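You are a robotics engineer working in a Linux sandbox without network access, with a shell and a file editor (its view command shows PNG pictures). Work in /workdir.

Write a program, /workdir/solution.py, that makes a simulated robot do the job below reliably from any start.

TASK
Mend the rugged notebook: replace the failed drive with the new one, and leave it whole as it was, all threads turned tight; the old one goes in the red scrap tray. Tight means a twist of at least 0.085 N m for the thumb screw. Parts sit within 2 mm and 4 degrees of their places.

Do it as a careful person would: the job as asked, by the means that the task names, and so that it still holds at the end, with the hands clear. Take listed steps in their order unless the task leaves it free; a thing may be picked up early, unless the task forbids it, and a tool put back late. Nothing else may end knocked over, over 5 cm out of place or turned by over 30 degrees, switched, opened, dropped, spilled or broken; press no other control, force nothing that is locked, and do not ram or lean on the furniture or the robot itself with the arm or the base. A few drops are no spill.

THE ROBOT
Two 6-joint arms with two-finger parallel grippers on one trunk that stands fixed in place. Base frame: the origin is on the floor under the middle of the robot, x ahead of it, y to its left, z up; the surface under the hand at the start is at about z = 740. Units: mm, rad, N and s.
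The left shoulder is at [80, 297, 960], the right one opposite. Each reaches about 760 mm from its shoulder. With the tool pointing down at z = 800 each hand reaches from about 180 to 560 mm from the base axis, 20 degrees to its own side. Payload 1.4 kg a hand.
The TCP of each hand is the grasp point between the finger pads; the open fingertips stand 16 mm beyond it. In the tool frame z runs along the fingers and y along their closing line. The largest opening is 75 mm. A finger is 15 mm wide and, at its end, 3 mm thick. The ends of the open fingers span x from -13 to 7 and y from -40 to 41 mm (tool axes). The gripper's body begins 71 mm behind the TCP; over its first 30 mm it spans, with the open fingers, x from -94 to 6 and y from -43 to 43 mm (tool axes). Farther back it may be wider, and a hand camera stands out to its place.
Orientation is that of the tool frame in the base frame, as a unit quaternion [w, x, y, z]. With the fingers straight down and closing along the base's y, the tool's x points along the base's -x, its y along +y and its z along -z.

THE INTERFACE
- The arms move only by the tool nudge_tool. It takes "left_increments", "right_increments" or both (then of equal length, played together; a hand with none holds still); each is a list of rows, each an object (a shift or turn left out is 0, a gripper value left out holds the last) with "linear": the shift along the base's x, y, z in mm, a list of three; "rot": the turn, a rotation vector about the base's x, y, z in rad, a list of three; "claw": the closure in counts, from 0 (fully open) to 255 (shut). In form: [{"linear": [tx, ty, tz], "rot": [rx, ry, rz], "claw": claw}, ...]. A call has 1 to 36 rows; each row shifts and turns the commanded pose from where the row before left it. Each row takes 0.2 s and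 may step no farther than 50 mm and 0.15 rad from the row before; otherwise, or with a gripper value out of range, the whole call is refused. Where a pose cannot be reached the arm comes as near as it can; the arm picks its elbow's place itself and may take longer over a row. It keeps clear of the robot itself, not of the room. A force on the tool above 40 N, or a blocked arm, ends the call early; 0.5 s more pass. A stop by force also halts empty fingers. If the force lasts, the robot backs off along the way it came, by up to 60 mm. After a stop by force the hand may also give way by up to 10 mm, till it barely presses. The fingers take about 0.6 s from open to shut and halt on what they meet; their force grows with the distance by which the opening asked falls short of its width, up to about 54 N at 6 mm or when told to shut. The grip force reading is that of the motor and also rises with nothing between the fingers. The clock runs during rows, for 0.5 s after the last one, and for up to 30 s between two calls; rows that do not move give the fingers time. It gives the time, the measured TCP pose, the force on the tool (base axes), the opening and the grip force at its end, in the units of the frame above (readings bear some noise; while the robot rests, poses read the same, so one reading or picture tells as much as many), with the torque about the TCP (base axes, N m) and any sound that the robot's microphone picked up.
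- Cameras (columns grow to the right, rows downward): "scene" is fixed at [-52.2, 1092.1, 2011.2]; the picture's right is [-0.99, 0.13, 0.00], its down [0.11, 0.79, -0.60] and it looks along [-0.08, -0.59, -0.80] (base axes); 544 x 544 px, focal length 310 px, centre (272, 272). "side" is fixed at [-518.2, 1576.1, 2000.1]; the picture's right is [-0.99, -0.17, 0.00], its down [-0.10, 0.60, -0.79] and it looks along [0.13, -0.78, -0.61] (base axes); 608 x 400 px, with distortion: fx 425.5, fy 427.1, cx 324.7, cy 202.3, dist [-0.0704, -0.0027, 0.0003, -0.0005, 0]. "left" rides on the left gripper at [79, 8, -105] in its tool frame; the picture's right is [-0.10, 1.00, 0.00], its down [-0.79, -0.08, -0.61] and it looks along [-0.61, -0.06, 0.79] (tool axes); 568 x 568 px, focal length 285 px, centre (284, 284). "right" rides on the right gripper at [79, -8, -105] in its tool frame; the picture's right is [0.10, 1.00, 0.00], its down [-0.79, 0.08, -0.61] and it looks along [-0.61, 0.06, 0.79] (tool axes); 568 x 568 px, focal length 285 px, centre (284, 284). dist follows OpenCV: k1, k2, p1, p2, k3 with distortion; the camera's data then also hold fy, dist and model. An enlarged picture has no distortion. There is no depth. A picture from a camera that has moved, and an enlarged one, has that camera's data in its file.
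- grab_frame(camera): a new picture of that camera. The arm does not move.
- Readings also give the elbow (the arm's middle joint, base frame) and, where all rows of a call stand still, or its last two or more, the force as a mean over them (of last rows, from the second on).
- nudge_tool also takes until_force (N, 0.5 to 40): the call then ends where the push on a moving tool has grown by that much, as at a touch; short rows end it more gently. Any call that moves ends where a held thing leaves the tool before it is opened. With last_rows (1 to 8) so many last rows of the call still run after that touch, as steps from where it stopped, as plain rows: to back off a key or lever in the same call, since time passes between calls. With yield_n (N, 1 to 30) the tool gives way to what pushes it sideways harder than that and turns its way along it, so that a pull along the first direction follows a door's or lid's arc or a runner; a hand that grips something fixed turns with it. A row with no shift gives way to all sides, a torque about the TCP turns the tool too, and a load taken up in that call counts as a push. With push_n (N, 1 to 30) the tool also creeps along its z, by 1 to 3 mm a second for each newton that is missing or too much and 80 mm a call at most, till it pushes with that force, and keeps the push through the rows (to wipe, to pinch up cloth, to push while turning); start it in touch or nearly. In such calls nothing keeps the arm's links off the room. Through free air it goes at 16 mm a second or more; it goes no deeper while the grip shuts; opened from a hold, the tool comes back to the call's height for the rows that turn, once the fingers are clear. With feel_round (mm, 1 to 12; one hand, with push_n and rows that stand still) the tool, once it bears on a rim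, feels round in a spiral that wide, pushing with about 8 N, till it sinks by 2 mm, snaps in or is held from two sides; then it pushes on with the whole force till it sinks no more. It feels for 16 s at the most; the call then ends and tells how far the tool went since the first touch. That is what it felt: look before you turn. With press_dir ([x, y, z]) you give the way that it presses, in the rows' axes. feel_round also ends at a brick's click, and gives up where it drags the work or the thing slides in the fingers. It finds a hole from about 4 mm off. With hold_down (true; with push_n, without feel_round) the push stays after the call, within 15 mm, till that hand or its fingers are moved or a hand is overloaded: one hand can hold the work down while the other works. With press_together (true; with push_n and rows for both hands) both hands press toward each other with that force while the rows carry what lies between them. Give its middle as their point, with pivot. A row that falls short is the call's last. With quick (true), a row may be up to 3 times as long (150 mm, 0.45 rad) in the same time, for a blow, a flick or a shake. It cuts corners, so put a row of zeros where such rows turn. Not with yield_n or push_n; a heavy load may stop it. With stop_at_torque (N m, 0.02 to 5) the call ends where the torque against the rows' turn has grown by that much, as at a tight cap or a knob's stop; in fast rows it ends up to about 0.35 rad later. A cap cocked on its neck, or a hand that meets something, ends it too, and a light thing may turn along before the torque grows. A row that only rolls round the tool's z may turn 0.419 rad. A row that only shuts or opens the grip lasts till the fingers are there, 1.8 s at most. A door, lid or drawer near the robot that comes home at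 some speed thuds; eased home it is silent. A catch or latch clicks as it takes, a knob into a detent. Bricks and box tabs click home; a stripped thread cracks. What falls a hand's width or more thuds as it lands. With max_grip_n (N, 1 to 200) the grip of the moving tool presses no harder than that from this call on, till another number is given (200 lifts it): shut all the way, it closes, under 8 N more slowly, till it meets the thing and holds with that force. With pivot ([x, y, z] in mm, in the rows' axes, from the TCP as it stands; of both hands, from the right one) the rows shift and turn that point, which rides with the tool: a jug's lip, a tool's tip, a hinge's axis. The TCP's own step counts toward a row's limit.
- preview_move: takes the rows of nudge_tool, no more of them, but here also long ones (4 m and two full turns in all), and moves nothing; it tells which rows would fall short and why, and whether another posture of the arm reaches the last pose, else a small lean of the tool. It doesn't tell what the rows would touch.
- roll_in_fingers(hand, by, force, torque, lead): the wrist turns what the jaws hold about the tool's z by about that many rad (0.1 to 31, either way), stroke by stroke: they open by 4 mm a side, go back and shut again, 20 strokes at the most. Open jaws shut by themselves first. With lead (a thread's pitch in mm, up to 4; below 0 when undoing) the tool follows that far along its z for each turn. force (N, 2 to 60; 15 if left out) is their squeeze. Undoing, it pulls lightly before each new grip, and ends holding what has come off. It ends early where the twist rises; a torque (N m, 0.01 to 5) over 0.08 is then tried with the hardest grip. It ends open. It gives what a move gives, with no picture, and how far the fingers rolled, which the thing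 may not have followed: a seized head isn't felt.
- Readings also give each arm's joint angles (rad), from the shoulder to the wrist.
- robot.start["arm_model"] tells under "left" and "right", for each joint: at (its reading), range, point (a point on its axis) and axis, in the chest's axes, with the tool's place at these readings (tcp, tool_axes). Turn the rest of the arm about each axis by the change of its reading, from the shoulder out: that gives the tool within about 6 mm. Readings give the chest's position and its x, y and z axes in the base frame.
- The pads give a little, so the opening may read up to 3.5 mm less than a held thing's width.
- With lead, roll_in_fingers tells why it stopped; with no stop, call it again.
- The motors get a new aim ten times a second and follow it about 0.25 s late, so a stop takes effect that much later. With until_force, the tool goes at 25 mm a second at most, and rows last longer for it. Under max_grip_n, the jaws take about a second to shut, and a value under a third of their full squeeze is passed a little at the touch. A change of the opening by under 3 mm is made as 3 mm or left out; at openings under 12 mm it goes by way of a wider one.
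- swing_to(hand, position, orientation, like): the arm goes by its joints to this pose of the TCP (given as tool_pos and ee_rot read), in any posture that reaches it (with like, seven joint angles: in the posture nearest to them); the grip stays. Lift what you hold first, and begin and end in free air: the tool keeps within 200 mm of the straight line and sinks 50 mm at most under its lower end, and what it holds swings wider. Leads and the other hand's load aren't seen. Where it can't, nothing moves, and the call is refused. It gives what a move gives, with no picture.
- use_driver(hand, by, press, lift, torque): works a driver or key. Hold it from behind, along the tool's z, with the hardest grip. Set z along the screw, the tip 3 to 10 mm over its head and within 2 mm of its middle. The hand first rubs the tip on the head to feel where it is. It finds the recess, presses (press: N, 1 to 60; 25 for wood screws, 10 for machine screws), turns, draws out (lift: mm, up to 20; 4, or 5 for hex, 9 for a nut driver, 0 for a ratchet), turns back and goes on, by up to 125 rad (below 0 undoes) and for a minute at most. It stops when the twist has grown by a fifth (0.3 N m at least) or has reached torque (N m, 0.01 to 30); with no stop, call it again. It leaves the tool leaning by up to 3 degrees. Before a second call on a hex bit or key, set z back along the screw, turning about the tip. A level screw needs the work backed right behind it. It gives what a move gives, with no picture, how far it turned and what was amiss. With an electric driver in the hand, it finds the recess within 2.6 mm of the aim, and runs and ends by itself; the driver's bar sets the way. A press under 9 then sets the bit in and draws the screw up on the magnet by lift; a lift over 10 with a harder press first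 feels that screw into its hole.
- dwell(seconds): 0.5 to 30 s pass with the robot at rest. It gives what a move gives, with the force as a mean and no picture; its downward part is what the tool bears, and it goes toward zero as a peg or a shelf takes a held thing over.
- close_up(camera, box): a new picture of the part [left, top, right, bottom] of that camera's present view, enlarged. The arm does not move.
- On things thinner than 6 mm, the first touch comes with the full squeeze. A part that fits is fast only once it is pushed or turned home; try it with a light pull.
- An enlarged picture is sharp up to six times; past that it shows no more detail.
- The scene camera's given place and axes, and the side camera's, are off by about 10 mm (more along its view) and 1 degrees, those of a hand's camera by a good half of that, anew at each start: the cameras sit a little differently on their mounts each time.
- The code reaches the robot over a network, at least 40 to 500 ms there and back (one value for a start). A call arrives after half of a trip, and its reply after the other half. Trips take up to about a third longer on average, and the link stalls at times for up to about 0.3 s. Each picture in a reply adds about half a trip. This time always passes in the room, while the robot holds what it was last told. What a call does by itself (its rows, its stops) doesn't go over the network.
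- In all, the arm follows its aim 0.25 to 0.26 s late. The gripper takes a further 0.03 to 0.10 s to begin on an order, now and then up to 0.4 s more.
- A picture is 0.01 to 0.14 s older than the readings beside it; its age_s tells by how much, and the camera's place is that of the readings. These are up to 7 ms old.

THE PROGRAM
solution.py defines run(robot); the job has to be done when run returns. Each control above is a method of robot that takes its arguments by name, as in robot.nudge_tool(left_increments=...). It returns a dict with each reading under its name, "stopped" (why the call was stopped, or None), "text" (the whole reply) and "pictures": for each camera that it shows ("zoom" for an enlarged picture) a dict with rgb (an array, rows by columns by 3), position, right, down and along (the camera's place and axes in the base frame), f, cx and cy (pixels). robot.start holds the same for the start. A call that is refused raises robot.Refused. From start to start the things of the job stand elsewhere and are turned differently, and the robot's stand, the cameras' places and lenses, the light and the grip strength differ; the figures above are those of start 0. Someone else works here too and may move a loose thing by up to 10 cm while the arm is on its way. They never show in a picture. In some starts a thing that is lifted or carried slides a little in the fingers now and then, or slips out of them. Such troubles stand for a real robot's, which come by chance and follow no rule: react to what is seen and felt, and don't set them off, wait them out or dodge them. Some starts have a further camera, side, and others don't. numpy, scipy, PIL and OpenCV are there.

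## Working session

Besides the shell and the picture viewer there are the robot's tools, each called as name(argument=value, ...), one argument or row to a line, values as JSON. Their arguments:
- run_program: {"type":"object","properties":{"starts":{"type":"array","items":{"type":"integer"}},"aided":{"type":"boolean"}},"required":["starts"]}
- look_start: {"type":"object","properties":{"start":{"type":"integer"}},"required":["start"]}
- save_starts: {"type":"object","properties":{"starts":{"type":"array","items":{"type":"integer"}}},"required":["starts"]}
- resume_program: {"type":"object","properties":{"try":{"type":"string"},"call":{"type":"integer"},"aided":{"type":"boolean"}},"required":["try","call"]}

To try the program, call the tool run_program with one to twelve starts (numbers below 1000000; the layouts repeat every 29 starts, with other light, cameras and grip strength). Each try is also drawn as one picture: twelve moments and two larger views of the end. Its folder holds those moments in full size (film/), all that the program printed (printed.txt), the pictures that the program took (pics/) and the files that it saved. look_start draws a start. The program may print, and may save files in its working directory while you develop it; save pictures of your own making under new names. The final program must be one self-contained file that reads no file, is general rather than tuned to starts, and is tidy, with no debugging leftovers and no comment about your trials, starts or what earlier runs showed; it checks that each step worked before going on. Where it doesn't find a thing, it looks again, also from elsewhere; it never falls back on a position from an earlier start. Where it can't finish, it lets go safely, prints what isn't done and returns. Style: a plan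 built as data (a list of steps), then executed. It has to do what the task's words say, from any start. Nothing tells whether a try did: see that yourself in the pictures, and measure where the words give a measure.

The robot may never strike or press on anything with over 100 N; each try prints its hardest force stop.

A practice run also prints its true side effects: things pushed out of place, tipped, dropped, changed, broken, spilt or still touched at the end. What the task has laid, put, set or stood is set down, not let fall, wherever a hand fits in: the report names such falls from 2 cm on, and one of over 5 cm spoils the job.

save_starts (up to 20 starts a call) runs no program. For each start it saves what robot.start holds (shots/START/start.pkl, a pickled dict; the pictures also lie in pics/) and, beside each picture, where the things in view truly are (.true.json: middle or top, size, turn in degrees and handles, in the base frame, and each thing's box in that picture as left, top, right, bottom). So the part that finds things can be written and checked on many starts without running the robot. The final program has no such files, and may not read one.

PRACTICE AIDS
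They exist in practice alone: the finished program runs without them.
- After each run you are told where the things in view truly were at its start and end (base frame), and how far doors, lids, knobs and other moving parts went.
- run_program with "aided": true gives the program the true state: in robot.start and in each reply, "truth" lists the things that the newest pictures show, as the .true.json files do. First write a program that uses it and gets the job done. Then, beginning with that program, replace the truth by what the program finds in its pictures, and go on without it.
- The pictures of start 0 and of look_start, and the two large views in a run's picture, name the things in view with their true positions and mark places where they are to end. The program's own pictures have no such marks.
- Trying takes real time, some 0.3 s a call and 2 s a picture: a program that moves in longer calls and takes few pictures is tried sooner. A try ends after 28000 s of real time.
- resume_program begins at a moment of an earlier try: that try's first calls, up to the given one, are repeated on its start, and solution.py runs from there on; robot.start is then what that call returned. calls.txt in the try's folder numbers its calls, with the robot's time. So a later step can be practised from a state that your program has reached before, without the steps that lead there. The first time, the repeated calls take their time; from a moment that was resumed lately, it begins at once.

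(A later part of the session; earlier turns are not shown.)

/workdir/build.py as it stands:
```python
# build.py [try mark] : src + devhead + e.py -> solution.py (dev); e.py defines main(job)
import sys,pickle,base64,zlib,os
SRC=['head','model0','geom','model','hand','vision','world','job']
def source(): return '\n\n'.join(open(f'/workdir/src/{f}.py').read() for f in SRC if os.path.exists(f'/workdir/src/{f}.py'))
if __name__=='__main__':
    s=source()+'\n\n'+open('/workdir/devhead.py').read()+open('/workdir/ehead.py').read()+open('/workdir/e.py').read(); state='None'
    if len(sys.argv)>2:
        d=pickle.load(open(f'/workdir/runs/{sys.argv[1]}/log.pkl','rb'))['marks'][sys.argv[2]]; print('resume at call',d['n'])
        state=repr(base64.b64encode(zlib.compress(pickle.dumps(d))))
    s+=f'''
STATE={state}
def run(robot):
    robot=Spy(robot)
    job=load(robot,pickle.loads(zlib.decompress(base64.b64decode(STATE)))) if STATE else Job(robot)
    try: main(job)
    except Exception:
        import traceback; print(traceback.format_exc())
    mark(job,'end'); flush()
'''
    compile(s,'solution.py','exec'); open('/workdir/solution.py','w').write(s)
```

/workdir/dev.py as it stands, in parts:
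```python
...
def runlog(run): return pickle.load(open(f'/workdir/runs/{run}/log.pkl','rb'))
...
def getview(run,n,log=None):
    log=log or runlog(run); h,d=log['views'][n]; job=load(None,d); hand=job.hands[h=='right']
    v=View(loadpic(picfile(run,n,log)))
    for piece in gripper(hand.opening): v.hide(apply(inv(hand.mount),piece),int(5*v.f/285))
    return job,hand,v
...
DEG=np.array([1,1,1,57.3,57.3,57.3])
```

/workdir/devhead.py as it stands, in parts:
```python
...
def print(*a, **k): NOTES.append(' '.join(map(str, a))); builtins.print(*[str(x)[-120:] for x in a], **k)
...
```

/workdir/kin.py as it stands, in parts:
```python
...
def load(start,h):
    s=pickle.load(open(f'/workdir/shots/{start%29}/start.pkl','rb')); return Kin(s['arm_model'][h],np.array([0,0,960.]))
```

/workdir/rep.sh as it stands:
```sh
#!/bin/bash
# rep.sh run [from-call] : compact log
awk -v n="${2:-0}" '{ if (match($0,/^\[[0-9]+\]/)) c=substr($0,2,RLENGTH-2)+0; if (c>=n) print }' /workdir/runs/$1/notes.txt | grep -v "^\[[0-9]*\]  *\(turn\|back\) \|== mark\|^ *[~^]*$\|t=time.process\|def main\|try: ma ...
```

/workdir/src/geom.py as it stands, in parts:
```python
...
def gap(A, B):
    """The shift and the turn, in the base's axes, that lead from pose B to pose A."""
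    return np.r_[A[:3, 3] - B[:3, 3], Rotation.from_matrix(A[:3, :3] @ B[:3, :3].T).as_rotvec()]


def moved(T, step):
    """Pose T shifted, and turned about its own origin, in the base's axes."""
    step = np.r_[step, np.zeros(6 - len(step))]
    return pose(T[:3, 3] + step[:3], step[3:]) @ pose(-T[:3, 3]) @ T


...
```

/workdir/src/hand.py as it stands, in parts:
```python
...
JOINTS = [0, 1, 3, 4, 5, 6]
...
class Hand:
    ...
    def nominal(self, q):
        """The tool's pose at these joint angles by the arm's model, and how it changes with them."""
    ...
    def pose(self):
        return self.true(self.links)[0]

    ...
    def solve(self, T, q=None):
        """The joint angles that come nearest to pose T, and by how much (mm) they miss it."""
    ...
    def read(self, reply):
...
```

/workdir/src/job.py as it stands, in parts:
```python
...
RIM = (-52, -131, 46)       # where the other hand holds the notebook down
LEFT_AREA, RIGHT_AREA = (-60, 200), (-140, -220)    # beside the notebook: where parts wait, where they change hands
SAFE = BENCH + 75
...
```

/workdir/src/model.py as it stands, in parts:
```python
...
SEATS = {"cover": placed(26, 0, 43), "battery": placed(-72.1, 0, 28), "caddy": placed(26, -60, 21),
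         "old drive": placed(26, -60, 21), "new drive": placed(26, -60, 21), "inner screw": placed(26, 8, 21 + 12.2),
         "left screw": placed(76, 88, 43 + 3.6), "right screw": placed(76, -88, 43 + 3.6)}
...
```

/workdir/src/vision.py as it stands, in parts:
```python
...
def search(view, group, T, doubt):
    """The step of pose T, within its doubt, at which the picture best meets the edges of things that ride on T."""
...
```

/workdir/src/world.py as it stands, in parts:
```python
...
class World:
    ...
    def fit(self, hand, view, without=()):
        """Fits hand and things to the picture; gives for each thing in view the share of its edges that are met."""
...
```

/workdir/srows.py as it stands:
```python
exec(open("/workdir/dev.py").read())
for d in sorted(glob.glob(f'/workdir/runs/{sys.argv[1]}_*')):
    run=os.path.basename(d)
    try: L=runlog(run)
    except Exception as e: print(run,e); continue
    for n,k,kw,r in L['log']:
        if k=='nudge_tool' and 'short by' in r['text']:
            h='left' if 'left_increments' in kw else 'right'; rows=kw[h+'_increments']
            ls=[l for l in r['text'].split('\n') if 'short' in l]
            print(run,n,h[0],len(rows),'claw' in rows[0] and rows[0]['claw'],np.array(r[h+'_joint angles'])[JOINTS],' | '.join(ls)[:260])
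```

View /tmp/a.png

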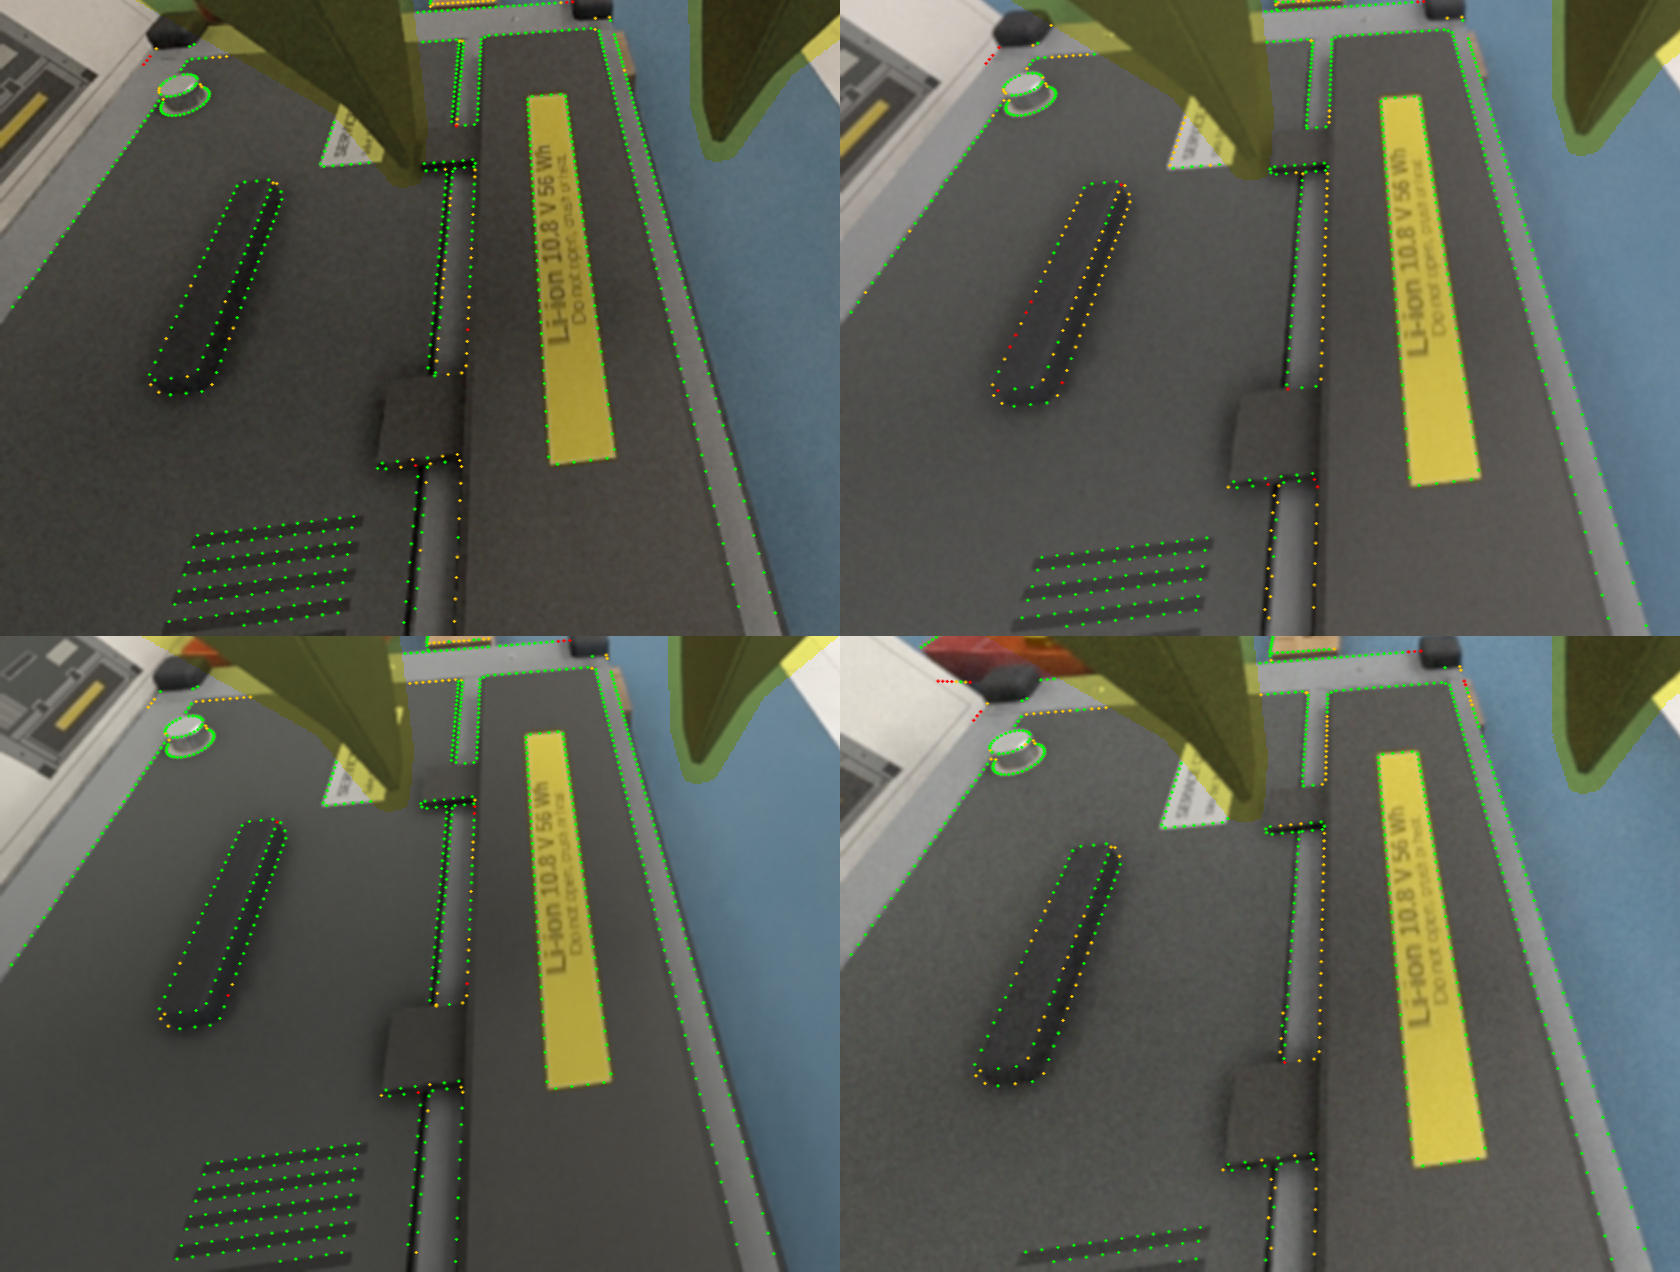

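```bash
cd /workdir; for d in runs/04[3467]_*; do echo $(basename $d) $(grep -c "pulled" $d/notes.txt) $(grep -o "heard:.*" $d/notes.txt | cut -c7- | tr '\n' ' ') $(grep "#### done 20" $d/notes.txt | grep -o "battery', \[[^]]*\]\|'drive', \[[^]]*\]"); done;  ./rep.sh 047_start47 800 200 | grep -v "look\|align"
```

```text
043_start0 2 pop pop snap
043_start20 2 pop pop snap snap 'drive', [511.0, 55.0, 771.0] battery', [423.0, 115.0, 782.0]
043_start4 2 pop pop snap snap 'drive', [560.0, 155.0, 771.0] battery', [472.0, 215.0, 782.0]
043_start8 2 pop pop snap snap 'drive', [460.0, 105.0, 771.0] battery', [372.0, 165.0, 782.0]
044_start30 2 pop pop snap snap 'drive', [461.0, 105.0, 771.0] battery', [373.0, 165.0, 782.0]
044_start32 2 pop pop snap
044_start36 2 pop pop snap snap 'drive', [461.0, 105.0, 771.0] battery', [373.0, 165.0, 782.0]
044_start38 2 pop pop
044_start40 1 pop
044_start42 2 pop pop
044_start46 1 pop
044_start50 2 pop pop snap snap 'drive', [511.0, 55.0, 771.0] battery', [423.0, 115.0, 782.0]
046_start41 1 pop
046_start48 2 pop pop snap snap 'drive', [510.0, 54.0, 771.0] battery', [422.0, 115.0, 782.0]
046_start55 2 pop pop snap snap 'drive', [460.0, 105.0, 771.0] battery', [372.0, 165.0, 782.0]
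046_start61 1 pop
046_start67 2 pop pop snap snap 'drive', [511.0, 55.0, 771.0] battery', [423.0, 114.0, 782.0]
046_start69 2 pop pop snap snap 'drive', [511.0, 155.0, 771.0] battery', [423.0, 215.0, 783.0]
046_start71 2 pop pop snap snap 'drive', [411.0, 155.0, 771.0] battery', [323.0, 215.0, 782.0]
046_start75 1 pop
047_start104 2 pop pop snap snap 'drive', [562.0, 154.0, 771.0] battery', [474.0, 214.0, 782.0]
047_start31 2 pop pop snap snap 'drive', [511.0, 55.0, 771.0] battery', [423.0, 115.0, 782.0]
047_start33 2 pop pop snap snap 'drive', [560.0, 155.0, 771.0] battery', [472.0, 215.0, 782.0]
047_start39 1 pop
047_start43 2 pop pop snap snap 'drive', [461.0, 106.0, 771.0] battery', [372.0, 166.0, 782.0]
047_start45 2 pop pop snap snap 'drive', [511.0, 56.0, 771.0] battery', [423.0, 115.0, 783.0]
047_start47 2 pop pop snap snap 'drive', [461.0, 105.0, 771.0] battery', [373.0, 165.0, 782.0]
047_start49 2 pop pop snap snap 'drive', [511.0, 55.0, 771.0] battery', [423.0, 115.0, 782.0]
047_start53 2 pop pop snap 'drive', [511.0, 54.0, 771.0] battery', [423.0, 114.0, 784.0]
047_start54 1 pop
047_start57 2 pop pop snap snap 'drive', [511.0, 55.0, 771.0] battery', [423.0, 115.0, 783.0]
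047_start70 2 pop pop snap snap 'drive', [511.0, 55.0, 771.0] battery', [422.0, 115.0, 783.0]
[801]   screw [ -0.17   0.02  -0.37   0.21  -0.57 -25.98] [(S, [461, 173, 773], -138, 0), (S, [511, 77, 786], 128, 0)]
[801] #### done 19 fit the covers right screw and tighten it cpu 25.28 time 2079.40 [(steel caddy, [460, 120, 771], -90, 0), (cover, [461, 166, 789], -90, 0), (drive, [461, 105, 771], -90, 0), (batter
[801] route battery left 51.60 0.25 0.50 notebook [-72.1   0.   28. ] 0.00
[808]    short [-2.26 -0.62 -2.74] [ 0.86 -0.67  1.13]
[809]   at grip [-1.34 -0.25 -0.81 -0.1   0.09  0.08] [-0.23  0.87 -2.55]
[811]   shut 51.60 [-0.58 -0.09 -0.46  0.1   0.03  0.02]
[819]   offset [ 0.39 -0.81 12.85 -0.03 -0.08 -0.04] 12.96
[821]   without nb:0.84 cover:0.99 battery:0.84 right screw:0.81
[821]   offset [-0.01 -0.16  4.67 -0.11 -0.22  0.09] 5.05
[822] STOP stopped in row 11 (left hand): the force on the tool passed its limit at 40 N (the readings are from after the stop); the commanded pose is now the me
[822] EXTRA heard:snap
stopped in row 11 (left hand): the force on the tool passed its limit at 40 N (the readings are from after the stop); the commanded pose is now the measured one
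[829]   offset [-0.06  0.    0.08 -0.01  0.01  0.09] 0.11
[829] #### done 20 fit the battery cpu 8.35 time 2131.70 [(steel caddy, [460, 120, 771], -90, 0), (cover, [461, 166, 789], -90, 0), (drive, [461, 105, 771], -90, 0), (battery, [373, 165, 782], -90, 0)
[830] #### done fin finish cpu 0.10 time 2137.70 [(steel caddy, [460, 120, 771], -90, 0), (cover, [461, 166, 789], -90, 0), (drive, [461, 105, 771], -90, 0), (battery, [373, 165, 782], -90, 0), (S, [4
```

```bash
cd /workdir && cat > cov.py <<'EOF'
exec(open("/workdir/dev.py").read())
for run in sys.argv[1:]:
    L=runlog(run); ns=sorted(L['views'])[-5:]
    for n in ns:
        job,hand,v=getview(run,n,L); out=[]
        for name in ('cover','battery'):
            p=job.parts[name]
            if not p.hand: job.doubt[p.slot,p.slot]+=np.diag(np.array([1,1,2,.02,.02,.02])**2)
        job.fit(hand,v)
        for name in ('cover','battery'):
            p=job.parts[name]; T=inv(job.notebook.at@SEATS[name])@p.pose; out+=[gap(T,pose())*DEG]
        print(run,n,*out, [(t['name'][:3],t['centre'],t['tilt']) for l in L['log'] if l[0]==n for t in l[3]['truth'] if t['name'] in('rugged notebook','service cover','clip-in battery')] if n==ns[-1] else '')
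EOF
python cov.py 047_start53 047_start57 047_start70 047_start45 047_start43 047_start31
```

```text
047_start53 971 [ 0.26  0.4   0.02 -0.17  0.3   0.13] [-4.96  0.43 36.62  0.58  1.22 -0.3 ] 
047_start53 973 [ 0.26  0.38 -0.21 -0.07  0.2   0.07] [-0.19  1.88 21.94  0.04  0.16  0.29] 
047_start53 976 [ 0.45  0.55 -0.31 -0.09  0.23  0.07] [-0.02  0.73 12.29  0.33 -0.26 -0.17] 
047_start53 978 [ 0.37  0.41 -0.94  0.    0.18  0.04] [-0.07  0.64  3.87  0.23 -0.27  0.02] 
047_start53 991 [ 0.63  0.27 -0.02 -0.11  0.28  0.05] [ 0.17  0.52  1.97 -0.04 -0.18  0.02] [('ser', [512.0, 114.0, 789.0], 0), ('cli', [423.0, 114.0, 784.0], 0), ('rug', [485.0, 114.0, 771.0], 0)]
047_start57 828 [ 0.28  0.58 -0.29 -0.29  0.26 -0.06] [-3.28  3.77 36.27  0.46  1.16  0.05] 
047_start57 830 [ 0.45 -0.33 -0.35 -0.18  0.26 -0.01] [-1.65  1.18 21.17  0.14  0.36  0.15] 
047_start57 834 [ 0.44  0.41 -0.75 -0.18  0.13  0.03] [-0.1  -0.06 12.7  -0.01  0.04 -0.12] 
047_start57 836 [ 0.36  0.15 -1.25 -0.09  0.22 -0.04] [-0.11 -0.26  4.22 -0.12 -0.2  -0.02] 
047_start57 843 [ 0.51  0.09 -0.57 -0.29  0.42  0.01] [-0.07  0.38  1.75  0.3   0.06  0.  ] [('ser', [512.0, 116.0, 789.0], 0), ('cli', [423.0, 115.0, 783.0], 0), ('rug', [485.0, 115.0, 771.0], 0)]
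047_start70 875 [-0.19  0.61  0.12 -0.    0.21  0.03] [-3.87  2.13 36.64  0.63  1.19  0.09] 
047_start70 877 [-0.45  0.53 -0.33  0.05  0.23  0.04] [ 0.36 -0.14 22.27  0.1   0.32 -0.06] 
047_start70 879 [-0.38  0.48 -0.13  0.06  0.1  -0.02] [-0.77  0.3  13.08 -0.01  0.25  0.3 ] 
047_start70 881 [-0.08  0.56 -1.12  0.18  0.21  0.01] [-0.34  0.28  4.42 -0.17 -0.01  0.06] 
047_start70 888 [ 0.34  0.51 -0.06 -0.07  0.23  0.01] [ 0.13  0.38  0.86 -0.22 -0.25  0.05] [('ser', [511.0, 116.0, 789.0], 0), ('cli', [422.0, 115.0, 783.0], 0), ('rug', [484.0, 115.0, 771.0], 0)]
047_start45 885 [-0.18  1.24  0.33 -0.26  0.46 -0.08] [-3.24  2.08 37.11  0.44  1.16 -0.37] 
047_start45 887 [-0.24  0.73  0.12 -0.12  0.38 -0.06] [-0.28  0.65 20.79  0.28  0.33  0.08] 
047_start45 894 [-0.12  1.04  0.05 -0.    0.31  0.02] [-0.53  0.27 12.97 -0.03  0.08  0.15] 
047_start45 896 [ 0.02  0.98 -0.95  0.    0.21  0.02] [-0.34  0.15  4.25 -0.1   0.12  0.08] 
047_start45 903 [ 0.26  0.65 -0.17 -0.19  0.44  0.04] [ 0.08  0.18  0.94 -0.04 -0.22 -0.06] [('ser', [511.0, 116.0, 789.0], 0), ('cli', [423.0, 115.0, 783.0], 0), ('rug', [485.0, 116.0, 771.0], 0)]
047_start43 824 [-0.13  0.62  0.02 -0.14  0.39 -0.01] [-6.59  2.72 36.13  0.58  1.76 -0.07] 
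047_start43 826 [-0.11  0.14 -0.11 -0.14  0.37  0.05] [ 1.38 -0.56 22.59  0.15  0.22  0.12] 
047_start43 834 [-0.37  0.56 -0.21  0.02  0.39  0.13] [-0.29 -0.03 12.62  0.04  0.02 -0.12] 
047_start43 836 [-0.24  0.17 -0.93  0.07  0.29  0.05] [-0.12 -0.28  3.53 -0.09 -0.13 -0.08] 
047_start43 843 [ 0.09  0.05 -0.61 -0.2   0.45  0.02] [ 0.23  0.3   0.62  0.55 -0.16 -0.04] [('ser', [461.0, 166.0, 789.0], 0), ('cli', [372.0, 166.0, 782.0], 0), ('rug', [434.0, 166.0, 771.0], 0)]
047_start31 836 [ 0.11 -0.2  -0.43 -0.26  0.34  0.13] [-5.29  2.21 36.87  0.3   1.2  -0.03] 
047_start31 838 [ 0.36 -0.49 -0.37 -0.22  0.29  0.03] [-0.38  0.31 22.93  0.09  0.44  0.19] 
047_start31 844 [ 0.46 -0.08 -0.4  -0.14  0.21  0.08] [ 0.1   0.07 13.05  0.07 -0.13 -0.12] 
047_start31 846 [ 0.13 -0.23 -1.3  -0.05  0.3   0.04] [-0.2  -0.08  4.82 -0.   -0.14 -0.14] 
047_start31 855 [ 0.47 -0.23 -0.13 -0.16  0.34  0.03] [ 0.23  0.83  1.51  0.44  0.05 -0.1 ] [('ser', [511.0, 115.0, 789.0], 0), ('cli', [423.0, 115.0, 782.0], 0), ('rug', [485.0, 115.0, 771.0], 0)]
```

```bash
cd /workdir && ctx(){ echo "=== $1"; grep -v "== mark" runs/047_start$1/notes.txt | grep -B$3 -A$4 "$2" | sed "s/thumb screw/S/g; s/notebook:/nb:/; s/\.0\b//g" | cut -c1-190; }; ctx 49 "^stopped" 5 6; ctx 104 "^the fingers" 7 1; ctx 45 "^I don" 4 5; ctx 33 "^I don" 6 6
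```

```text
=== 49
[887]   offset [-0.76  0.36 14.73  0.03 -0.1  -0.02] 14.88
[889] look nb:0.66 cover:0.99 battery:0.83 old drive:0.92 tray:1.00 right screw:0.70
[889]   offset [-0.46 -0.7   4.86  0.02 -0.09  0.08] 4.97
[890] STOP stopped in row 10 (left hand): the force on the tool passed its limit at 40 N (the readings are from after the stop); the commanded pose is now the me
[890] EXTRA heard:snap
stopped in row 10 (left hand): the force on the tool passed its limit at 40 N (the readings are from after the stop); the commanded pose is now the measured one
[897] look nb:0.91 cover:1.00 battery:0.95 old drive:1.00 tray:0.89 block:1.00 right screw:0.87
[897]   offset [-0.03 -0.21  0.01  0.02  0.    0.08] 0.05
[897] #### done 20 fit the battery cpu 6.46 time 2478.70 [('steel caddy', [511, 69, 771], -89, 0), ('service cover', [511, 115, 789], -90, 0), ('drive', [511, 55, 771], -90, 0), ('clip-in ba
[898] #### done fin finish cpu 0.06 time 2485.30 [('steel caddy', [511, 69, 771], -89, 0), ('service cover', [511, 115, 789], -90, 0), ('drive', [511, 55, 771], -90, 0), ('clip-in battery', 
=== 104
[644] EXTRA left hand out of reach, approached as far as the arm can:row 1 (row 1: the arm can't take that pose from this posture; short by 0 mm and 0.052 rad)
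[645]      back [-26.48  -4.76 -10.67]
[645]    short [-26.47  -4.76 -10.35] [-6.4  2.1  2.3]
[646] blocked [-14.84 -18.95  -7.26 -77.03   7.83   3.95]
[646]    short [-25.15  -4.57  -9.55] [-12.21   0.23   3.08]
[648] EXTRA left hand out of reach, approached as far as the arm can:row 17 (row 17: the arm can't take that pose from this posture; short by 1 mm and 0.052 rad)
[649]   screwed 0.00 22 0.00 -0.02 [19.48 30.78 -6.76]
the fingers have missed the inner screw
[651] EXTRA left hand out of reach, approached as far as the arm can:row 1 (row 1: the arm can't take that pose from this posture; short by 4 mm and 0 rad)
--
[832]   screwed 0 200 12.30 0.17 [ 2.54 -7.18 -3.17]
[833] blocked [-12.28 -15.11  31.57 -74.13  18.71   3.72]
[833]      back [-11.47  -8.32  -1.93]
[833]    short [-11.47  -8.32  -1.93] [-6.7  1.6  3.7]
[834]    short [-11.65  -7.7   -0.95] [-4.37  0.62  2.08]
[835] blocked [-10.4    8.04 -12.23 -37.23  16.61   3.97]
[836]   screwed 0 200 0.00 0.01 [ -5.63 -14.44  -4.31]
the fingers have missed the left screw
[842] stroke 0.65 1.20 -1.20
=== 45
[477] look old drive:0.57 new drive:1.00 tray:0.93 block:0.66 left screw:1.00 right screw:1.00 inner screw:1.00
[479] look new drive:0.00 tray:0.90 block:0.78 left screw:1.00 right screw:0.90 inner screw:0.90
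[479]   loosened new drive:0.01 tray:0.87 block:0.68 left screw:1.00 right screw:0.85 inner screw:0.90
[479]   without tray:0.90 block:0.78 left screw:1.00 right screw:0.90 inner screw:0.90
I don't see the new drive where it should be
[487] guess new drive 0.74 [ 296.46 -141.99  740.  ] -0.10 nb:0.80 old drive:0.99 new drive:0.76 tray:0.41 block:0.98 left screw:1.00 right screw:1.00 inner screw:1.00 [-0.38 -2.9   0.    0.
[487] guess new drive 0.33 [305.34 -46.53 740.  ] 3.04 nb:0.81 old drive:0.99 new drive:0.08 tray:0.41 block:0.97 left screw:1.00 right screw:1.00 inner screw:1.00 [ 0.76 -0.29 -0.   -0.   -
[487] guess new drive 0.33 [416.34   0.09 740.  ] 1.36 nb:0.75 old drive:0.99 new drive:0.33 tray:0.41 block:0.98 left screw:1.00 right screw:1.00 inner screw:1.00 [ 0.55 -1.53  0.   -0.   -
[487] guess new drive 0.30 [ 263.16 -201.93  740.  ] -0.73 nb:0.81 old drive:0.99 new drive:0.06 tray:0.41 block:0.97 left screw:1.00 right screw:1.00 inner screw:1.00 [-1.43 -2.5   0.    0.
[487] route new drive left 5.20 0.45 0.50 notebook [ 26. -60.  21.] 0.00
=== 33
[450]   put [-0.49  0.64  1.1   0.03 -0.08  0.13] [0.37 0.83 2.88]
[455] look nb:0.98 old drive:0.92 new drive:0.99 tray:0.89 block:0.99 left screw:0.62 right screw:0.95 inner screw:0.85
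[455] route old drive right 22 0.45 0.24 tray [12.27 15.   22.06] 3.14
[458] look nb:0.90 battery:1.00 old drive:0.03 new drive:0.73 tray:0.93 block:0.99 left screw:0.95 right screw:0.96
[458]   loosened nb:0.98 battery:1.00 old drive:0.18 new drive:0.99 tray:0.93 block:0.99 left screw:0.95 right screw:0.96
[458]   without nb:0.98 battery:1.00 new drive:0.99 tray:0.88 block:0.99 left screw:0.95 right screw:0.96
I don't see the old drive where it should be
[462] guess old drive 0.70 [374.55 168.26 740.  ] 0.00 nb:0.95 cover:0.95 battery:1.00 old drive:0.82 new drive:1.00 tray:1.00 block:0.73 left screw:0.95 right screw:1.00 inner screw:1.00 [-
[462] guess old drive 0.46 [516.63 -22.66 740.  ] -3.14 nb:0.95 cover:0.95 battery:1.00 old drive:0.06 new drive:1.00 tray:1.00 block:0.77 left screw:0.95 right screw:1.00 inner screw:1.00 [
[462] guess old drive 0.43 [376.77 161.6  740.  ] -0.42 nb:0.95 cover:0.95 battery:1.00 old drive:0.16 new drive:1.00 tray:1.00 block:0.73 left screw:0.95 right screw:1.00 inner screw:1.00 [
[462] guess old drive 0.41 [445.59  55.04 740.  ] 1.47 nb:0.95 cover:0.95 battery:1.00 old drive:0.05 new drive:1.00 tray:1.00 block:0.73 left screw:0.95 right screw:1.00 inner screw:1.00 [ 
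[462] route old drive right 22 0.55 0.25 tray [11.48 15.   19.7 ] 3.14
[464] look nb:0.95 cover:1.00 battery:1.00 old drive:0.98 new drive:1.00 tray:0.97 block:0.99 right screw:0.47 inner screw:0.69
```

```bash
cd /workdir && ctx(){ echo "=== $1"; grep -v "== mark" runs/047_start$1/notes.txt | grep -B$3 -A$4 "$2" | sed "s/thumb screw/S/g; s/notebook:/nb:/; s/\.0\b//g" | cut -c1-170; }; ctx 53 "^stopped" 12 3; ctx 43 "^stopped" 3 3; ctx 70 "^stopped" 3 3;  ctx 47 "^stopped in row 8" 3 3; grep "stroke" runs/047_start53/notes.txt; python srows.py 047
```

```text
=== 53
[482] look nb:0.91 new drive:1.00 block:0.92 right screw:0.95 inner screw:1.00
[484] look nb:0.93 new drive:0.99 block:0.93 right screw:1.00 inner screw:1.00
[485]   put [-0.1  -0.55 -0.76 -0.14  0.15 -0.11] [-0.22 -0.83  4.23]
[490] look nb:0.97 battery:1.00 new drive:1.00 block:0.81 left screw:0.82 right screw:1.00 inner screw:1.00
[490] route new drive left 5.20 0.45 0.50 notebook [ 26. -60.  21.] 0.00
[493] look old drive:0.90 new drive:1.00 tray:0.97 block:0.84 left screw:1.00 right screw:1.00 inner screw:1.00
[495] look old drive:0.98 new drive:1.00 tray:0.97 block:0.90 left screw:1.00 right screw:1.00 inner screw:0.85
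[497]   align 0.56 [-0.55  0.02  0.25 -0.09  0.22 -0.08]
[498]   at grip [-0.23 -0.42 -0.1  -0.08  0.04 -0.05] [ 1.04 -1.41  3.24]
[500]   shut 4.20 [-0.23 -0.42  0.25 -0.05  0.06 -0.05]
[501] look old drive:0.92 new drive:1.00 tray:0.83 block:0.95 left screw:1.00 right screw:0.90 inner screw:0.95
[502] STOP stopped in row 7 (left hand): the held thing left the tool; the commanded pose is now the measured one
stopped in row 7 (left hand): the held thing left the tool; the commanded pose is now the measured one
[509] guess new drive 1 [ 349.52 -120.42  742.82] 0.00 nb:0.88 old drive:0.98 new drive:1.00 tray:0.38 block:0.93 left screw:1.00 right screw:1.00 inner screw:1.00 [-2.73
[509] guess new drive 0.77 [ 345.05 -109.71  750.  ] 0.00 nb:0.88 old drive:0.98 new drive:0.76 tray:0.38 block:0.93 left screw:1.00 right screw:1.00 inner screw:1.00 [-0
[509] guess new drive 0.32 [ 347.27 -114.15  750.  ] 0.42 nb:0.88 old drive:0.98 new drive:0.75 tray:0.38 block:0.93 left screw:1.00 right screw:1.00 inner screw:1.00 [ -
--
[905]    short [-16.53   1.09  -0.6 ] [-0.83 -1.04  4.44]
[907]   screwed 0.77 22 12.60 0.02 [-1.3   2.04 -2.45]
[908]      back [-0.17 -0.99 -2.08]
[909]   screwed 0.54 22 12.80 0.08 [-1.49  1.87 -2.45]
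[910]      back [-5.54  1.14 -1.73]
[910]    short [-5.54  1.14 -1.51] [-6.5  4.7  4.3]
[912]   screwed 0.32 22 12.60 0.02 [-1.25  3.52 -1.79]
[913] blocked [ 10.48 -15.5    7.7   73.9  -13.32  -8.89]
[913]      back [17.47 -2.57 -0.92]
[913]    short [17.47 -2.57 -0.7 ] [-3.2  4.9  2.2]
[914]    short [17.55 -2.91 -0.17] [ 6.46 -3.44  1.32]
[916] STOP stopped in row 18 (left hand): the held thing left the tool; the commanded pose is now the measured one
stopped in row 18 (left hand): the held thing left the tool; the commanded pose is now the measured one
[922] stroke 0.65 0.49 -1.51
[925] look nb:0.93 cover:0.82 old drive:0.82 tray:0.97 block:0.93 right screw:1.00
[927] look nb:0.80 cover:0.52 old drive:0.97 tray:0.87 right screw:0.92
=== 43
[782]   screwed 0.32 22 12.90 0.08 [ 0.47  2.55 -1.86]
[783]      back [-0.85 -0.26 -0.6 ]
[784] STOP stopped in row 13 (left hand): the held thing left the tool; the commanded pose is now the measured one
stopped in row 13 (left hand): the held thing left the tool; the commanded pose is now the measured one
[790] stroke 0.25 1.04 -1.96
[793] look nb:0.64 cover:0.69 old drive:1.00 tray:0.66 block:0.99 right screw:1.00
[795] look nb:0.46 cover:0.97 old drive:0.91 tray:0.88 block:0.38 right screw:1.00
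=== 70
[48]   holding [-0.92 -1.17 -6.09 -0.56  0.48 -0.09] [-0.79 -0.49 18.39]
[49] STOP stopped in row 12 (left hand): the held thing left the tool; the commanded pose is now the measured one
[49] EXTRA heard:pop
stopped in row 12 (left hand): the held thing left the tool; the commanded pose is now the measured one
[59] guess battery 1 [416.06 117.87 770.99] 0.01 nb:1.00 cover:1.00 battery:0.94 block:0.78 right screw:1.00 [ 1.8  -0.72  2.74 -1.2  -6.1  -0.17]
[59] guess battery 0.75 [423.97 123.18 750.  ] -3.14 nb:0.94 cover:1.00 battery:0.71 block:0.78 right screw:1.00 [-4.47 -6.38 23.16 -1.5  -6.9   0.04]
[59] guess battery 0.74 [423.97 123.18 750.  ] 0.00 nb:1.00 cover:1.00 battery:0.94 block:0.79 right screw:1.00 [-4.5  -6.41 23.18 -1.55 -6.82  0.01]
=== 47
[423] look new drive:1.00 block:0.34
[423]   without new drive:1.00
[424] STOP stopped in row 8 (left hand): the held thing left the tool; the commanded pose is now the measured one
stopped in row 8 (left hand): the held thing left the tool; the commanded pose is now the measured one
[431] guess new drive 1 [ 322.36 -134.86  742.98] 1.78 nb:0.61 old drive:0.77 new drive:0.97 tray:0.31 block:1.00 left screw:1.00 right screw:1.00 inner screw:1.00 [-1.55
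[431] guess new drive 0.70 [ 320.4  -128.68  750.  ] 1.78 nb:0.61 old drive:0.77 new drive:0.97 tray:0.31 block:1.00 left screw:1.00 right screw:1.00 inner screw:1.00 [ 0
[431] guess new drive 0.32 [418.08 -82.06 750.  ] -3.14 nb:0.60 old drive:0.77 new drive:0.07 tray:0.33 block:1.00 [ -4.65 -12.13   4.19  -2.83   4.66  -1.41]
[60] stroke 0.25 -1.69 1.31
[144] stroke 0.65 -1.50 0.50
[292] stroke 0.25 -1.88 1.12
[623] stroke 0.25 1.12 -1.88
[737] stroke 0.25 1.30 -1.70
[831] stroke 0.65 0.49 -1.51
[922] stroke 0.65 0.49 -1.51
047_start104 230 l 11 166 [0.45 1.14 0.78 0.85 2.21 1.04] left hand out of reach, approached as far as the arm can: row 1 (row 1: the arm can't take that pose from this posture; short by 0.0 mm and 0.052 rad)
047_start104 644 l 14 166 [ 0.18  1.07  0.94  1.08  1.39 -1.49] left hand out of reach, approached as far as the arm can: row 1 (row 1: the arm can't take that pose from this posture; short by 0.0 mm and 0.052 rad)
047_start104 648 l 26 255 [ 0.08  1.41  0.3   1.38  1.42 -0.33] left hand out of reach, approached as far as the arm can: row 17 (row 17: the arm can't take that pose from this posture; short by 1.0 mm and 0.052 rad)
047_start104 651 l 13 False [ 0.1   1.4   0.3   1.45  1.35 -1.55] left hand out of reach, approached as far as the arm can: row 1 (row 1: the arm can't take that pose from this posture; short by 4.0 mm and 0.0 rad)
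047_start104 828 l 9 166 [-0.02  0.79  1.5   0.18  1.47 -0.19] left hand out of reach, approached as far as the arm can: row 1 (row 1: the arm can't take that pose from this posture; short by 0.0 mm and 0.07 rad)
047_start104 859 l 9 166 [-0.01  0.8   1.5   0.16  1.47 -0.2 ] left hand out of reach, approached as far as the arm can: row 1 (row 1: the arm can't take that pose from this posture; short by 0.0 mm and 0.07 rad)
047_start43 685 l 10 166 [ 0.09  0.76  1.48  0.65  1.47 -0.25] left hand out of reach, approached as far as the arm can: row 1 (row 1: the arm can't take that pose from this posture; short by 0.0 mm and 0.052 rad)
047_start53 188 l 11 166 [0.62 1.13 0.81 0.85 2.15 1.  ] left hand out of reach, approached as far as the arm can: row 1 (row 1: the arm can't take that pose from this posture; short by 0.0 mm and 0.052 rad)
047_start53 204 l 11 166 [0.62 1.14 0.8  0.86 2.16 1.01] left hand out of reach, approached as far as the arm can: row 1 (row 1: the arm can't take that pose from this posture; short by 0.0 mm and 0.052 rad)
047_start53 213 l 11 166 [0.62 1.12 0.84 0.83 2.15 1.  ] left hand out of reach, approached as far as the arm can: row 1 (row 1: the arm can't take that pose from this posture; short by 0.0 mm and 0.052 rad)
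047_start53 848 l 11 166 [ 0.39  1.15  0.78  0.88  0.98 -1.03] left hand out of reach, approached as far as the arm can: row 1 (row 1: the arm can't take that pose from this posture; short by 0.0 mm and 0.052 rad)
047_start53 865 l 11 166 [ 0.39  1.14  0.81  0.85  0.99 -1.02] left hand out of reach, approached as far as the arm can: row 1 (row 1: the arm can't take that pose from this posture; short by 0.0 mm and 0.052 rad)
047_start53 880 l 11 166 [ 0.39  1.13  0.84  0.82  0.99 -1.02] left hand out of reach, approached as far as the arm can: row 1 (row 1: the arm can't take that pose from this posture; short by 0.0 mm and 0.052 rad)
047_start53 899 l 11 166 [ 0.39  1.13  0.84  0.83  0.99 -1.02] left hand out of reach, approached as far as the arm can: row 1 (row 1: the arm can't take that pose from this posture; short by 0.0 mm and 0.052 rad)
047_start53 936 l 11 166 [ 0.39  1.17  0.76  0.88  0.97 -1.03] left hand out of reach, approached as far as the arm can: row 1 (row 1: the arm can't take that pose from this posture; short by 0.0 mm and 0.052 rad)
```

```bash
cd /workdir && cat > sr2.py <<'EOF'
exec(open("/workdir/dev.py").read())
np.set_printoptions(precision=1)
def P(r):
    w,x,y,z=r['left_ee_rot']; return pose(r['left_tool_pos'],Rotation.from_quat([x,y,z,w]).as_rotvec())
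for a in sys.argv[1:]:
    run,n1=a.split(':'); n1=int(n1); L=runlog(run)
    n0=max(n for n in L['views'] if n<=n1); job=load(None,L['views'][n0][1]); h=job.left; B=h.aim; A=None; print(a,'friction',h.friction*1e3)
    for n,k,kw,r in L['log']:
        if n0<n<=n1+4 and k=='nudge_tool' and 'left_increments' in kw:
            rows=kw['left_increments']; T=P(r); q=np.array(r['left_joint angles'])[JOINTS]
            m=re.search(r"\(row (\d+):.*short by ([\d.]+) mm and ([\d.]+) rad", r["text"])
            if m: rows=rows[:int(m[1])]
            for row in rows:
                s=np.r_[row.get('linear',[0,0,0]),row.get('rot',[0,0,0])]; B=moved(B,s); A=A if A is None else moved(A,s)
            if m: A=T
            def lag(aim):
                qa=q.copy()
                for _ in range(20):
                    N,J=h.nominal(qa); qa=qa+0.7*np.linalg.solve(J,gap(aim,N))
                return gap(aim,T)*DEG,((qa-q)*1e3).astype(int)
            if n>=n1-3: print(n,len(rows),r['time_s'],(q*1e3).astype(int),r['left_opening'],'B',*lag(B),*(('A',lag(A)[1]) if A is not None else ()))
            if n==n1 and os.environ.get('T'): print(r['text'])
EOF
T=1 python sr2.py 047_start53:188; python sr2.py  047_start53:848 047_start104:644 047_start104:828 047_start43:685 047_start104:230
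```

```text
047_start53:188 friction [ 4.2 16.   7.3  5.   7.2  8.3]
185 11 524.6 [ 621 1141  805  860 2145 1004] 12.6 B [-10.    1.6 -15.4   1.5   2.2  -0.1] [ 8 25  0 24  1  7]
186 11 528.2 [  386  1131   824   845   986 -1020] 25.8 B [-1.7  1.4 -5.4  0.4  0.5 -0.6] [ -1  15 -13  15  -3 -15]
187 11 531.8 [ 623 1131  820  846 2155 1004] 12.6 B [-10.8   1.8 -17.4   1.3   3.   -0.3] [  4  32  -9  35 -11   4]
188 1 534.1 [ 620 1131  815  852 2155 1004] 25.6 B [-12.2   0.5 -18.6   1.2   3.   -0.5] [  7  32  -4  29 -11   5] A [ 0  2 -5  2  1  1]
time_s: 534.1
left_tool_pos: [555.7, 21.2, 810.8]
left_ee_rot: [0.319, -0.229, 0.916, 0.077]
left_contact_force: [-0.2, 0.2, -0.2]
left_torque: [0.0, 0.02, 0.03]
left_opening: 25.6
left_grasp_force: 0.1
left_joint angles: [0.62, 1.131, 0.0, 0.815, 0.852, 2.155, 1.004]
left_elbow: [271.0, 150.0, 1072.0]
left hand out of reach, approached as far as the arm can: row 1 (row 1: the arm can't take that pose from this posture; short by 0.0 mm and 0.052 rad)
right_tool_pos: [311.9, -416.3, 978.6]
right_ee_rot: [0.096, 0.044, 0.994, 0.03]
right_contact_force: [-1.2, 1.7, -0.7]
right_torque: [-0.05, 0.01, -0.03]
right_opening: 0.0
right_grasp_force: 38.9
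right_joint angles: [-0.457, 0.035, 0.0, 1.78, 1.175, 1.438, -0.36]
right_elbow: [85.9, -312.8, 1224.1]
left joints allow a turn about the tool's z of: [0.524, -1.047]
chest position: [0.0, -0.0, 959.9]
chest axes: [[1.0, 0.0, 0.0], [0.0, 1.0, 0.0], [0.0, 0.0, 1.0]]
189 9 536.6 [  394  1068   984   695   967 -1014] 25.6 B [ -8.4   9.5 -20.2   4.4   0.4  -0.2] [ 10   7  39   1  67 -21] A [ -12   79 -170  159   12  -17]
190 5 538.3 [  393  1150   805   859   983 -1025] 25.6 B [ -2.6  14.8 -16.1   5.4  -0.7   0.5] [  3  -2  44  -7  89 -17] A [ -19  120 -266  199   36  -13]
191 4 539.8 [  382  1147   799   881   998 -1022] 25.6 B [ 1.3  7.6 -1.2  3.7 -2.8  0.2] [ 10 -42  74 -44  78 -12] A [ -12   75 -224  155   25   -7]
192 11 543.6 [ 611 1101  885  810 2100 1012] 12.8 B [ -9.3  10.4 -24.4   3.5   5.6   0.4] [  -6  114 -147  149   -6    0] A [ -14   82 -149  127    8    0]
047_start53:848 friction [ 3.7 15.8  5.6  4.1  5.8  7.3]
845 18 2212.0 [  391  1171   756   897  1002 -1031] 12.8 B [ -6.7   6.1 -15.1   1.    2.1   0. ] [-6 23  4 14 -2 -6]
846 11 2216.0 [ 623 1147  789  866 2154 1004] 25.8 B [-1.5  0.2 -5.1  0.2  0.3  0.2] [ 2  8  3 -1  2  6]
847 19 2221.1 [  387  1154   782   878   984 -1035] 12.8 B [ -7.3   7.2 -18.1   1.9   2.6   0.2] [ -3  38 -18  36  13  -4]
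848 1 2222.7 [  387  1152   782   876   984 -1033] 25.8 B [ -7.2   7.7 -18.9   1.9   2.7   0.1] [ -3  40 -18  38  13  -6] A [0 0 0 0 1 0]
849 9 2225.2 [ 613 1070  976  688 2173  993] 25.6 B [-14.8   0.  -20.8  -1.9   4.4  -0.3] [ -5   8  38   8 -69  18] A [  14   79 -169  169  -14   17]
850 5 2226.9 [ 620 1159  780  881 2150 1006] 25.6 B [-14.1  -5.8 -17.2  -3.    3.9  -0.7] [ -2  -6  57 -20 -81  11] A [  17  117 -257  192  -27    9]
851 4 2228.4 [ 628 1155  780  887 2152 1004] 25.6 B [-7.8 -4.4 -1.2 -3.6  2.1 -1. ] [ -7 -47  84 -47 -77  -2] A [  11   68 -211  154  -22   -5]
852 18 2233.7 [  401  1100   895   796  1045 -1022] 12.6 B [-15.8   2.  -27.    3.4   6.2  -1.1] [  11  126 -168  170   11  -14] A [  15   83 -147  135   -1  -12]
047_start104:644 friction [ 4.2 16.6  8.8  7.7  6.4  6.9]
641 14 1624.6 [  180  1056   960  1063  1382 -1489] 12.6 B [ -7.5  -5.  -14.7  -0.1   2.5  -0.9] [  9  37 -16  21 -11  -6]
642 14 1628.4 [ 180 1054  958 1070 1874 1508] 25.8 B [-0.6 -1.4 -5.9  0.1  0.2  0.1] [ 3  9  4 -9  2  4]
643 14 1632.9 [  178  1068   937  1082  1391 -1485] 12.9 B [ -6.6  -6.3 -14.3  -0.8   2.3  -1. ] [  7  36 -14  16 -20  -9]
644 1 1634.9 [  176  1066   937  1080  1393 -1485] 25.8 B [ -7.6  -7.3 -15.3  -0.8   2.5  -1.2] [  9  38 -14  18 -22  -9] A [0 0 1 0 0 0]
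645 12 1638.0 [ 201 1028 1054 1068 1871 1506] 25.5 B [17.1 -3.9 -9.3  0.4 -6.1 -0.1] [   9  -18   80 -160   27    7] A [ -13   40 -100    1    9    8]
646 7 1640.1 [ 192 1070  970 1138 1866 1504] 25.2 B [ 47.1   3.1   0.3  -0.3 -12.6   1.4] [ -10  -33   80 -261   35   12] A [ -33   39 -130  -83   15   15]
647 7 1642.2 [ 188 1068  970 1140 1857 1508] 25.2 B [ 52.3   2.   15.6  -0.2 -14.6   1.2] [  -6  -65   82 -266   45    8] A [ -29   10 -132  -85   23   11]
648 17 1647.4 [  84 1407  304 1379 1419 -325] 0.0 B [ 36.1 -24.8  -5.6  -6.7  -8.1  -6.3] [  11  240 -468   95 -114  -86] A [0 0 0 0 0 0]
047_start104:828 friction [ 4.3 17.1  7.2  5.7  5.5  6.1]
825 21 2068.2 [ -117  1157   766  1004   993 -1253] 12.9 B [ -5.2   1.5 -20.7   0.9   2.   -0.5] [  2  49 -25  16  19 -14]
826 12 2071.5 [ 155 1133  810  979 2260 1288] 25.8 B [ 1.1 -2.7 -8.4 -0.1  0.6 -0. ] [  4  34 -37  15  -1   5]
827 14 2075.3 [ -19  796 1501  176 1466 -194] 12.3 B [ -9.9  -0.2 -25.    0.2   3.8  -1.3] [ -1  51 -15  33  -9 -24]
828 1 2077.3 [ -17  794 1501  176 1468 -194] 26.3 B [-10.3   0.9 -26.3   0.3   3.9  -1.3] [ -3  53 -15  33 -11 -24] A [0 0 0 0 0 0]
829 7 2079.4 [ 147 1059  983  794 2300 1288] 26.3 B [-18.8 -11.  -32.9  -4.7   6.8  -2.9] [  -6   36   14   29 -110  -36] A [  13   82 -164  181  -35    4]
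830 6 2081.3 [ 152 1138  812  967 2265 1276] 26.3 B [-19.  -16.5 -31.7  -6.    7.1  -3.3] [  -2   43   -2   37 -131  -45] A [  17  126 -255  223  -58   -6]
831 4 2082.8 [ 152 1131  819  970 2257 1286] 26.3 B [-16.5 -17.9 -16.3  -6.4   5.4  -3.3] [   0   -1   28   25 -131  -39] A [  19   80 -222  209  -57    0]
832 16 2087.0 [ -10  805 1513  145 1398 -443] 12.3 B [-31.6  -3.2 -45.1   1.9  12.6  -3.1] [  11  110 -105  222    5  -55] A [  7  50 -83 189  -6 -31]
047_start43:685 friction [ 3.8 15.8  8.3  7.5  4.4  6.5]
682 27 1877.3 [   89   822  1360   934  1312 -1466] 12.8 B [ -5.4  -4.3 -11.7  -1.5   1.8  -1. ] [  0  29  -4   8 -28 -19]
683 14 1881.2 [  86  817 1361  932 1792 1525] 25.8 B [-0.7  5.  -5.   0.3  0.6  0.5] [-9 13 -2  0  4  0]
684 18 1885.9 [  91  761 1475  649 1468 -251] 12.3 B [ -6.9   1.  -12.3   0.2   2.3  -1.7] [ -1  32  -7  20  -8 -30]
685 1 1888.0 [  89  759 1475  649 1468 -251] 26.2 B [ -7.4   0.  -13.    0.1   2.5  -2. ] [  0  34  -7  20  -8 -30] A [0 0 0 0 0 1]
686 8 1890.5 [  96  789 1421  894 1768 1513] 26.6 B [ -1.1   7.5 -16.3  -0.9   0.5  -0.7] [-22  26  22 -49 -18 -34] A [ -7  45 -69  45  25  13]
687 5 1892.3 [  98  817 1368  946 1778 1524] 26.1 B [  5.    8.7 -14.9  -0.5  -0.7  -0.8] [-22  26  16 -63  -6 -37] A [ -8  48 -81  34  36   9]
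688 4 1893.9 [  96  822 1360  951 1780 1518] 26.1 B [ 11.   14.2 -14.4  -0.3  -2.1  -0.8] [-33  23  18 -90  -3 -48] A [-18  45 -78   6  40   0]
689 19 1898.9 [  77  768 1466  691 1395 -529] 12.2 B [ -0.1   2.5 -21.3   0.    2.9  -4.3] [ -5  88 -71  48 -18 -80] A [-11  54 -64  28 -25 -49]
047_start104:230 friction [ 3.7 12.8  5.7  4.3  6.8  6.9]
227 4 605.9 [  218  1136   775   838  1054 -1004] 26.6 B [-2.4 -0.9  2.1  0.6 -0.5 -0.2] [  6 -24  38 -17  12  -5]
228 4 607.4 [  222  1138   787   831  1054 -1002] 26.6 B [-3.9 -0.2  0.   0.3  0.1  0.2] [  3 -24  46 -21   5   6]
229 19 612.9 [ 454 1140  782  850 2204 1038] 12.6 B [-11.8   1.6 -21.8   0.3   3.1  -0. ] [  0  17  37   0 -18   7]
230 1 614.9 [ 452 1138  782  850 2206 1037] 26.6 B [-12.6   0.6 -23.2   0.2   3.2  -0. ] [  1  19  37   0 -20   8] A [-1 -2  3 -4 -2 -3]
231 9 617.4 [ 227 1073  956  672 1035 -993] 26.6 B [-10.   11.7 -21.2   4.3   1.4   0.4] [  3   5  53  -7  66 -18] A [ -17   74 -169  160   10  -16]
232 5 619.1 [  215  1166   750   866  1059 -1006] 26.6 B [ -5.7  12.7 -15.7   4.3  -0.    0.7] [  3 -20  88 -44  75 -11] A [ -16  109 -256  183   19  -10]
233 4 620.6 [  213  1155   771   848  1047 -1004] 26.6 B [-4.6  9.7 -3.8  3.6 -0.7  1.1] [  4 -47  99 -49  69   0] A [ -15   69 -217  163   13    2]
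234 18 626.5 [ 438 1112  850  803 2152 1047] 12.9 B [-13.    8.7 -24.5   2.    6.1  -0. ] [  -8   89 -104  124  -15   -3] A [ -10   69 -142  126    2  -11]
```

```bash
cd /workdir && cat > solution.py <<'EOF'
import numpy as np
from scipy.spatial.transform import Rotation as R
def run(robot):
    r0=robot.start
    def rot(r): w,x,y,z=r['left_ee_rot']; return R.from_quat([x,y,z,w])
    def show(tag,r): print(tag,r['time_s'],np.round(np.array(r['left_tool_pos'])-r0['left_tool_pos'],1),np.degrees((rot(r)*rot(r0).inv()).as_rotvec()).round(1),r['left_opening'],r['left_contact_force'],r['left_torque'],[v for k,v in r.items() if 'reach' in k])
    show('start',r0)
    show('open',robot.nudge_tool(left_increments=[{"linear":[0,0,0.01],"claw":166}]*3,quick=True))
    show('up',robot.nudge_tool(left_increments=[{"linear":[0,0,5]}]*12+[{"linear":[0,0,0]}]*2))
    show('down',robot.nudge_tool(left_increments=[{"linear":[0,0,-5]}]*4+[{"linear":[0,0,0]}]*2))
EOF
grep -n "^ *18[6-9]" runs/047_start53/calls.txt | cut -c1-150
```

```text
186:186 528.2 s nudge_tool
187:187 531.8 s nudge_tool
188:188 534.1 s nudge_tool
189:189 536.6 s nudge_tool
```

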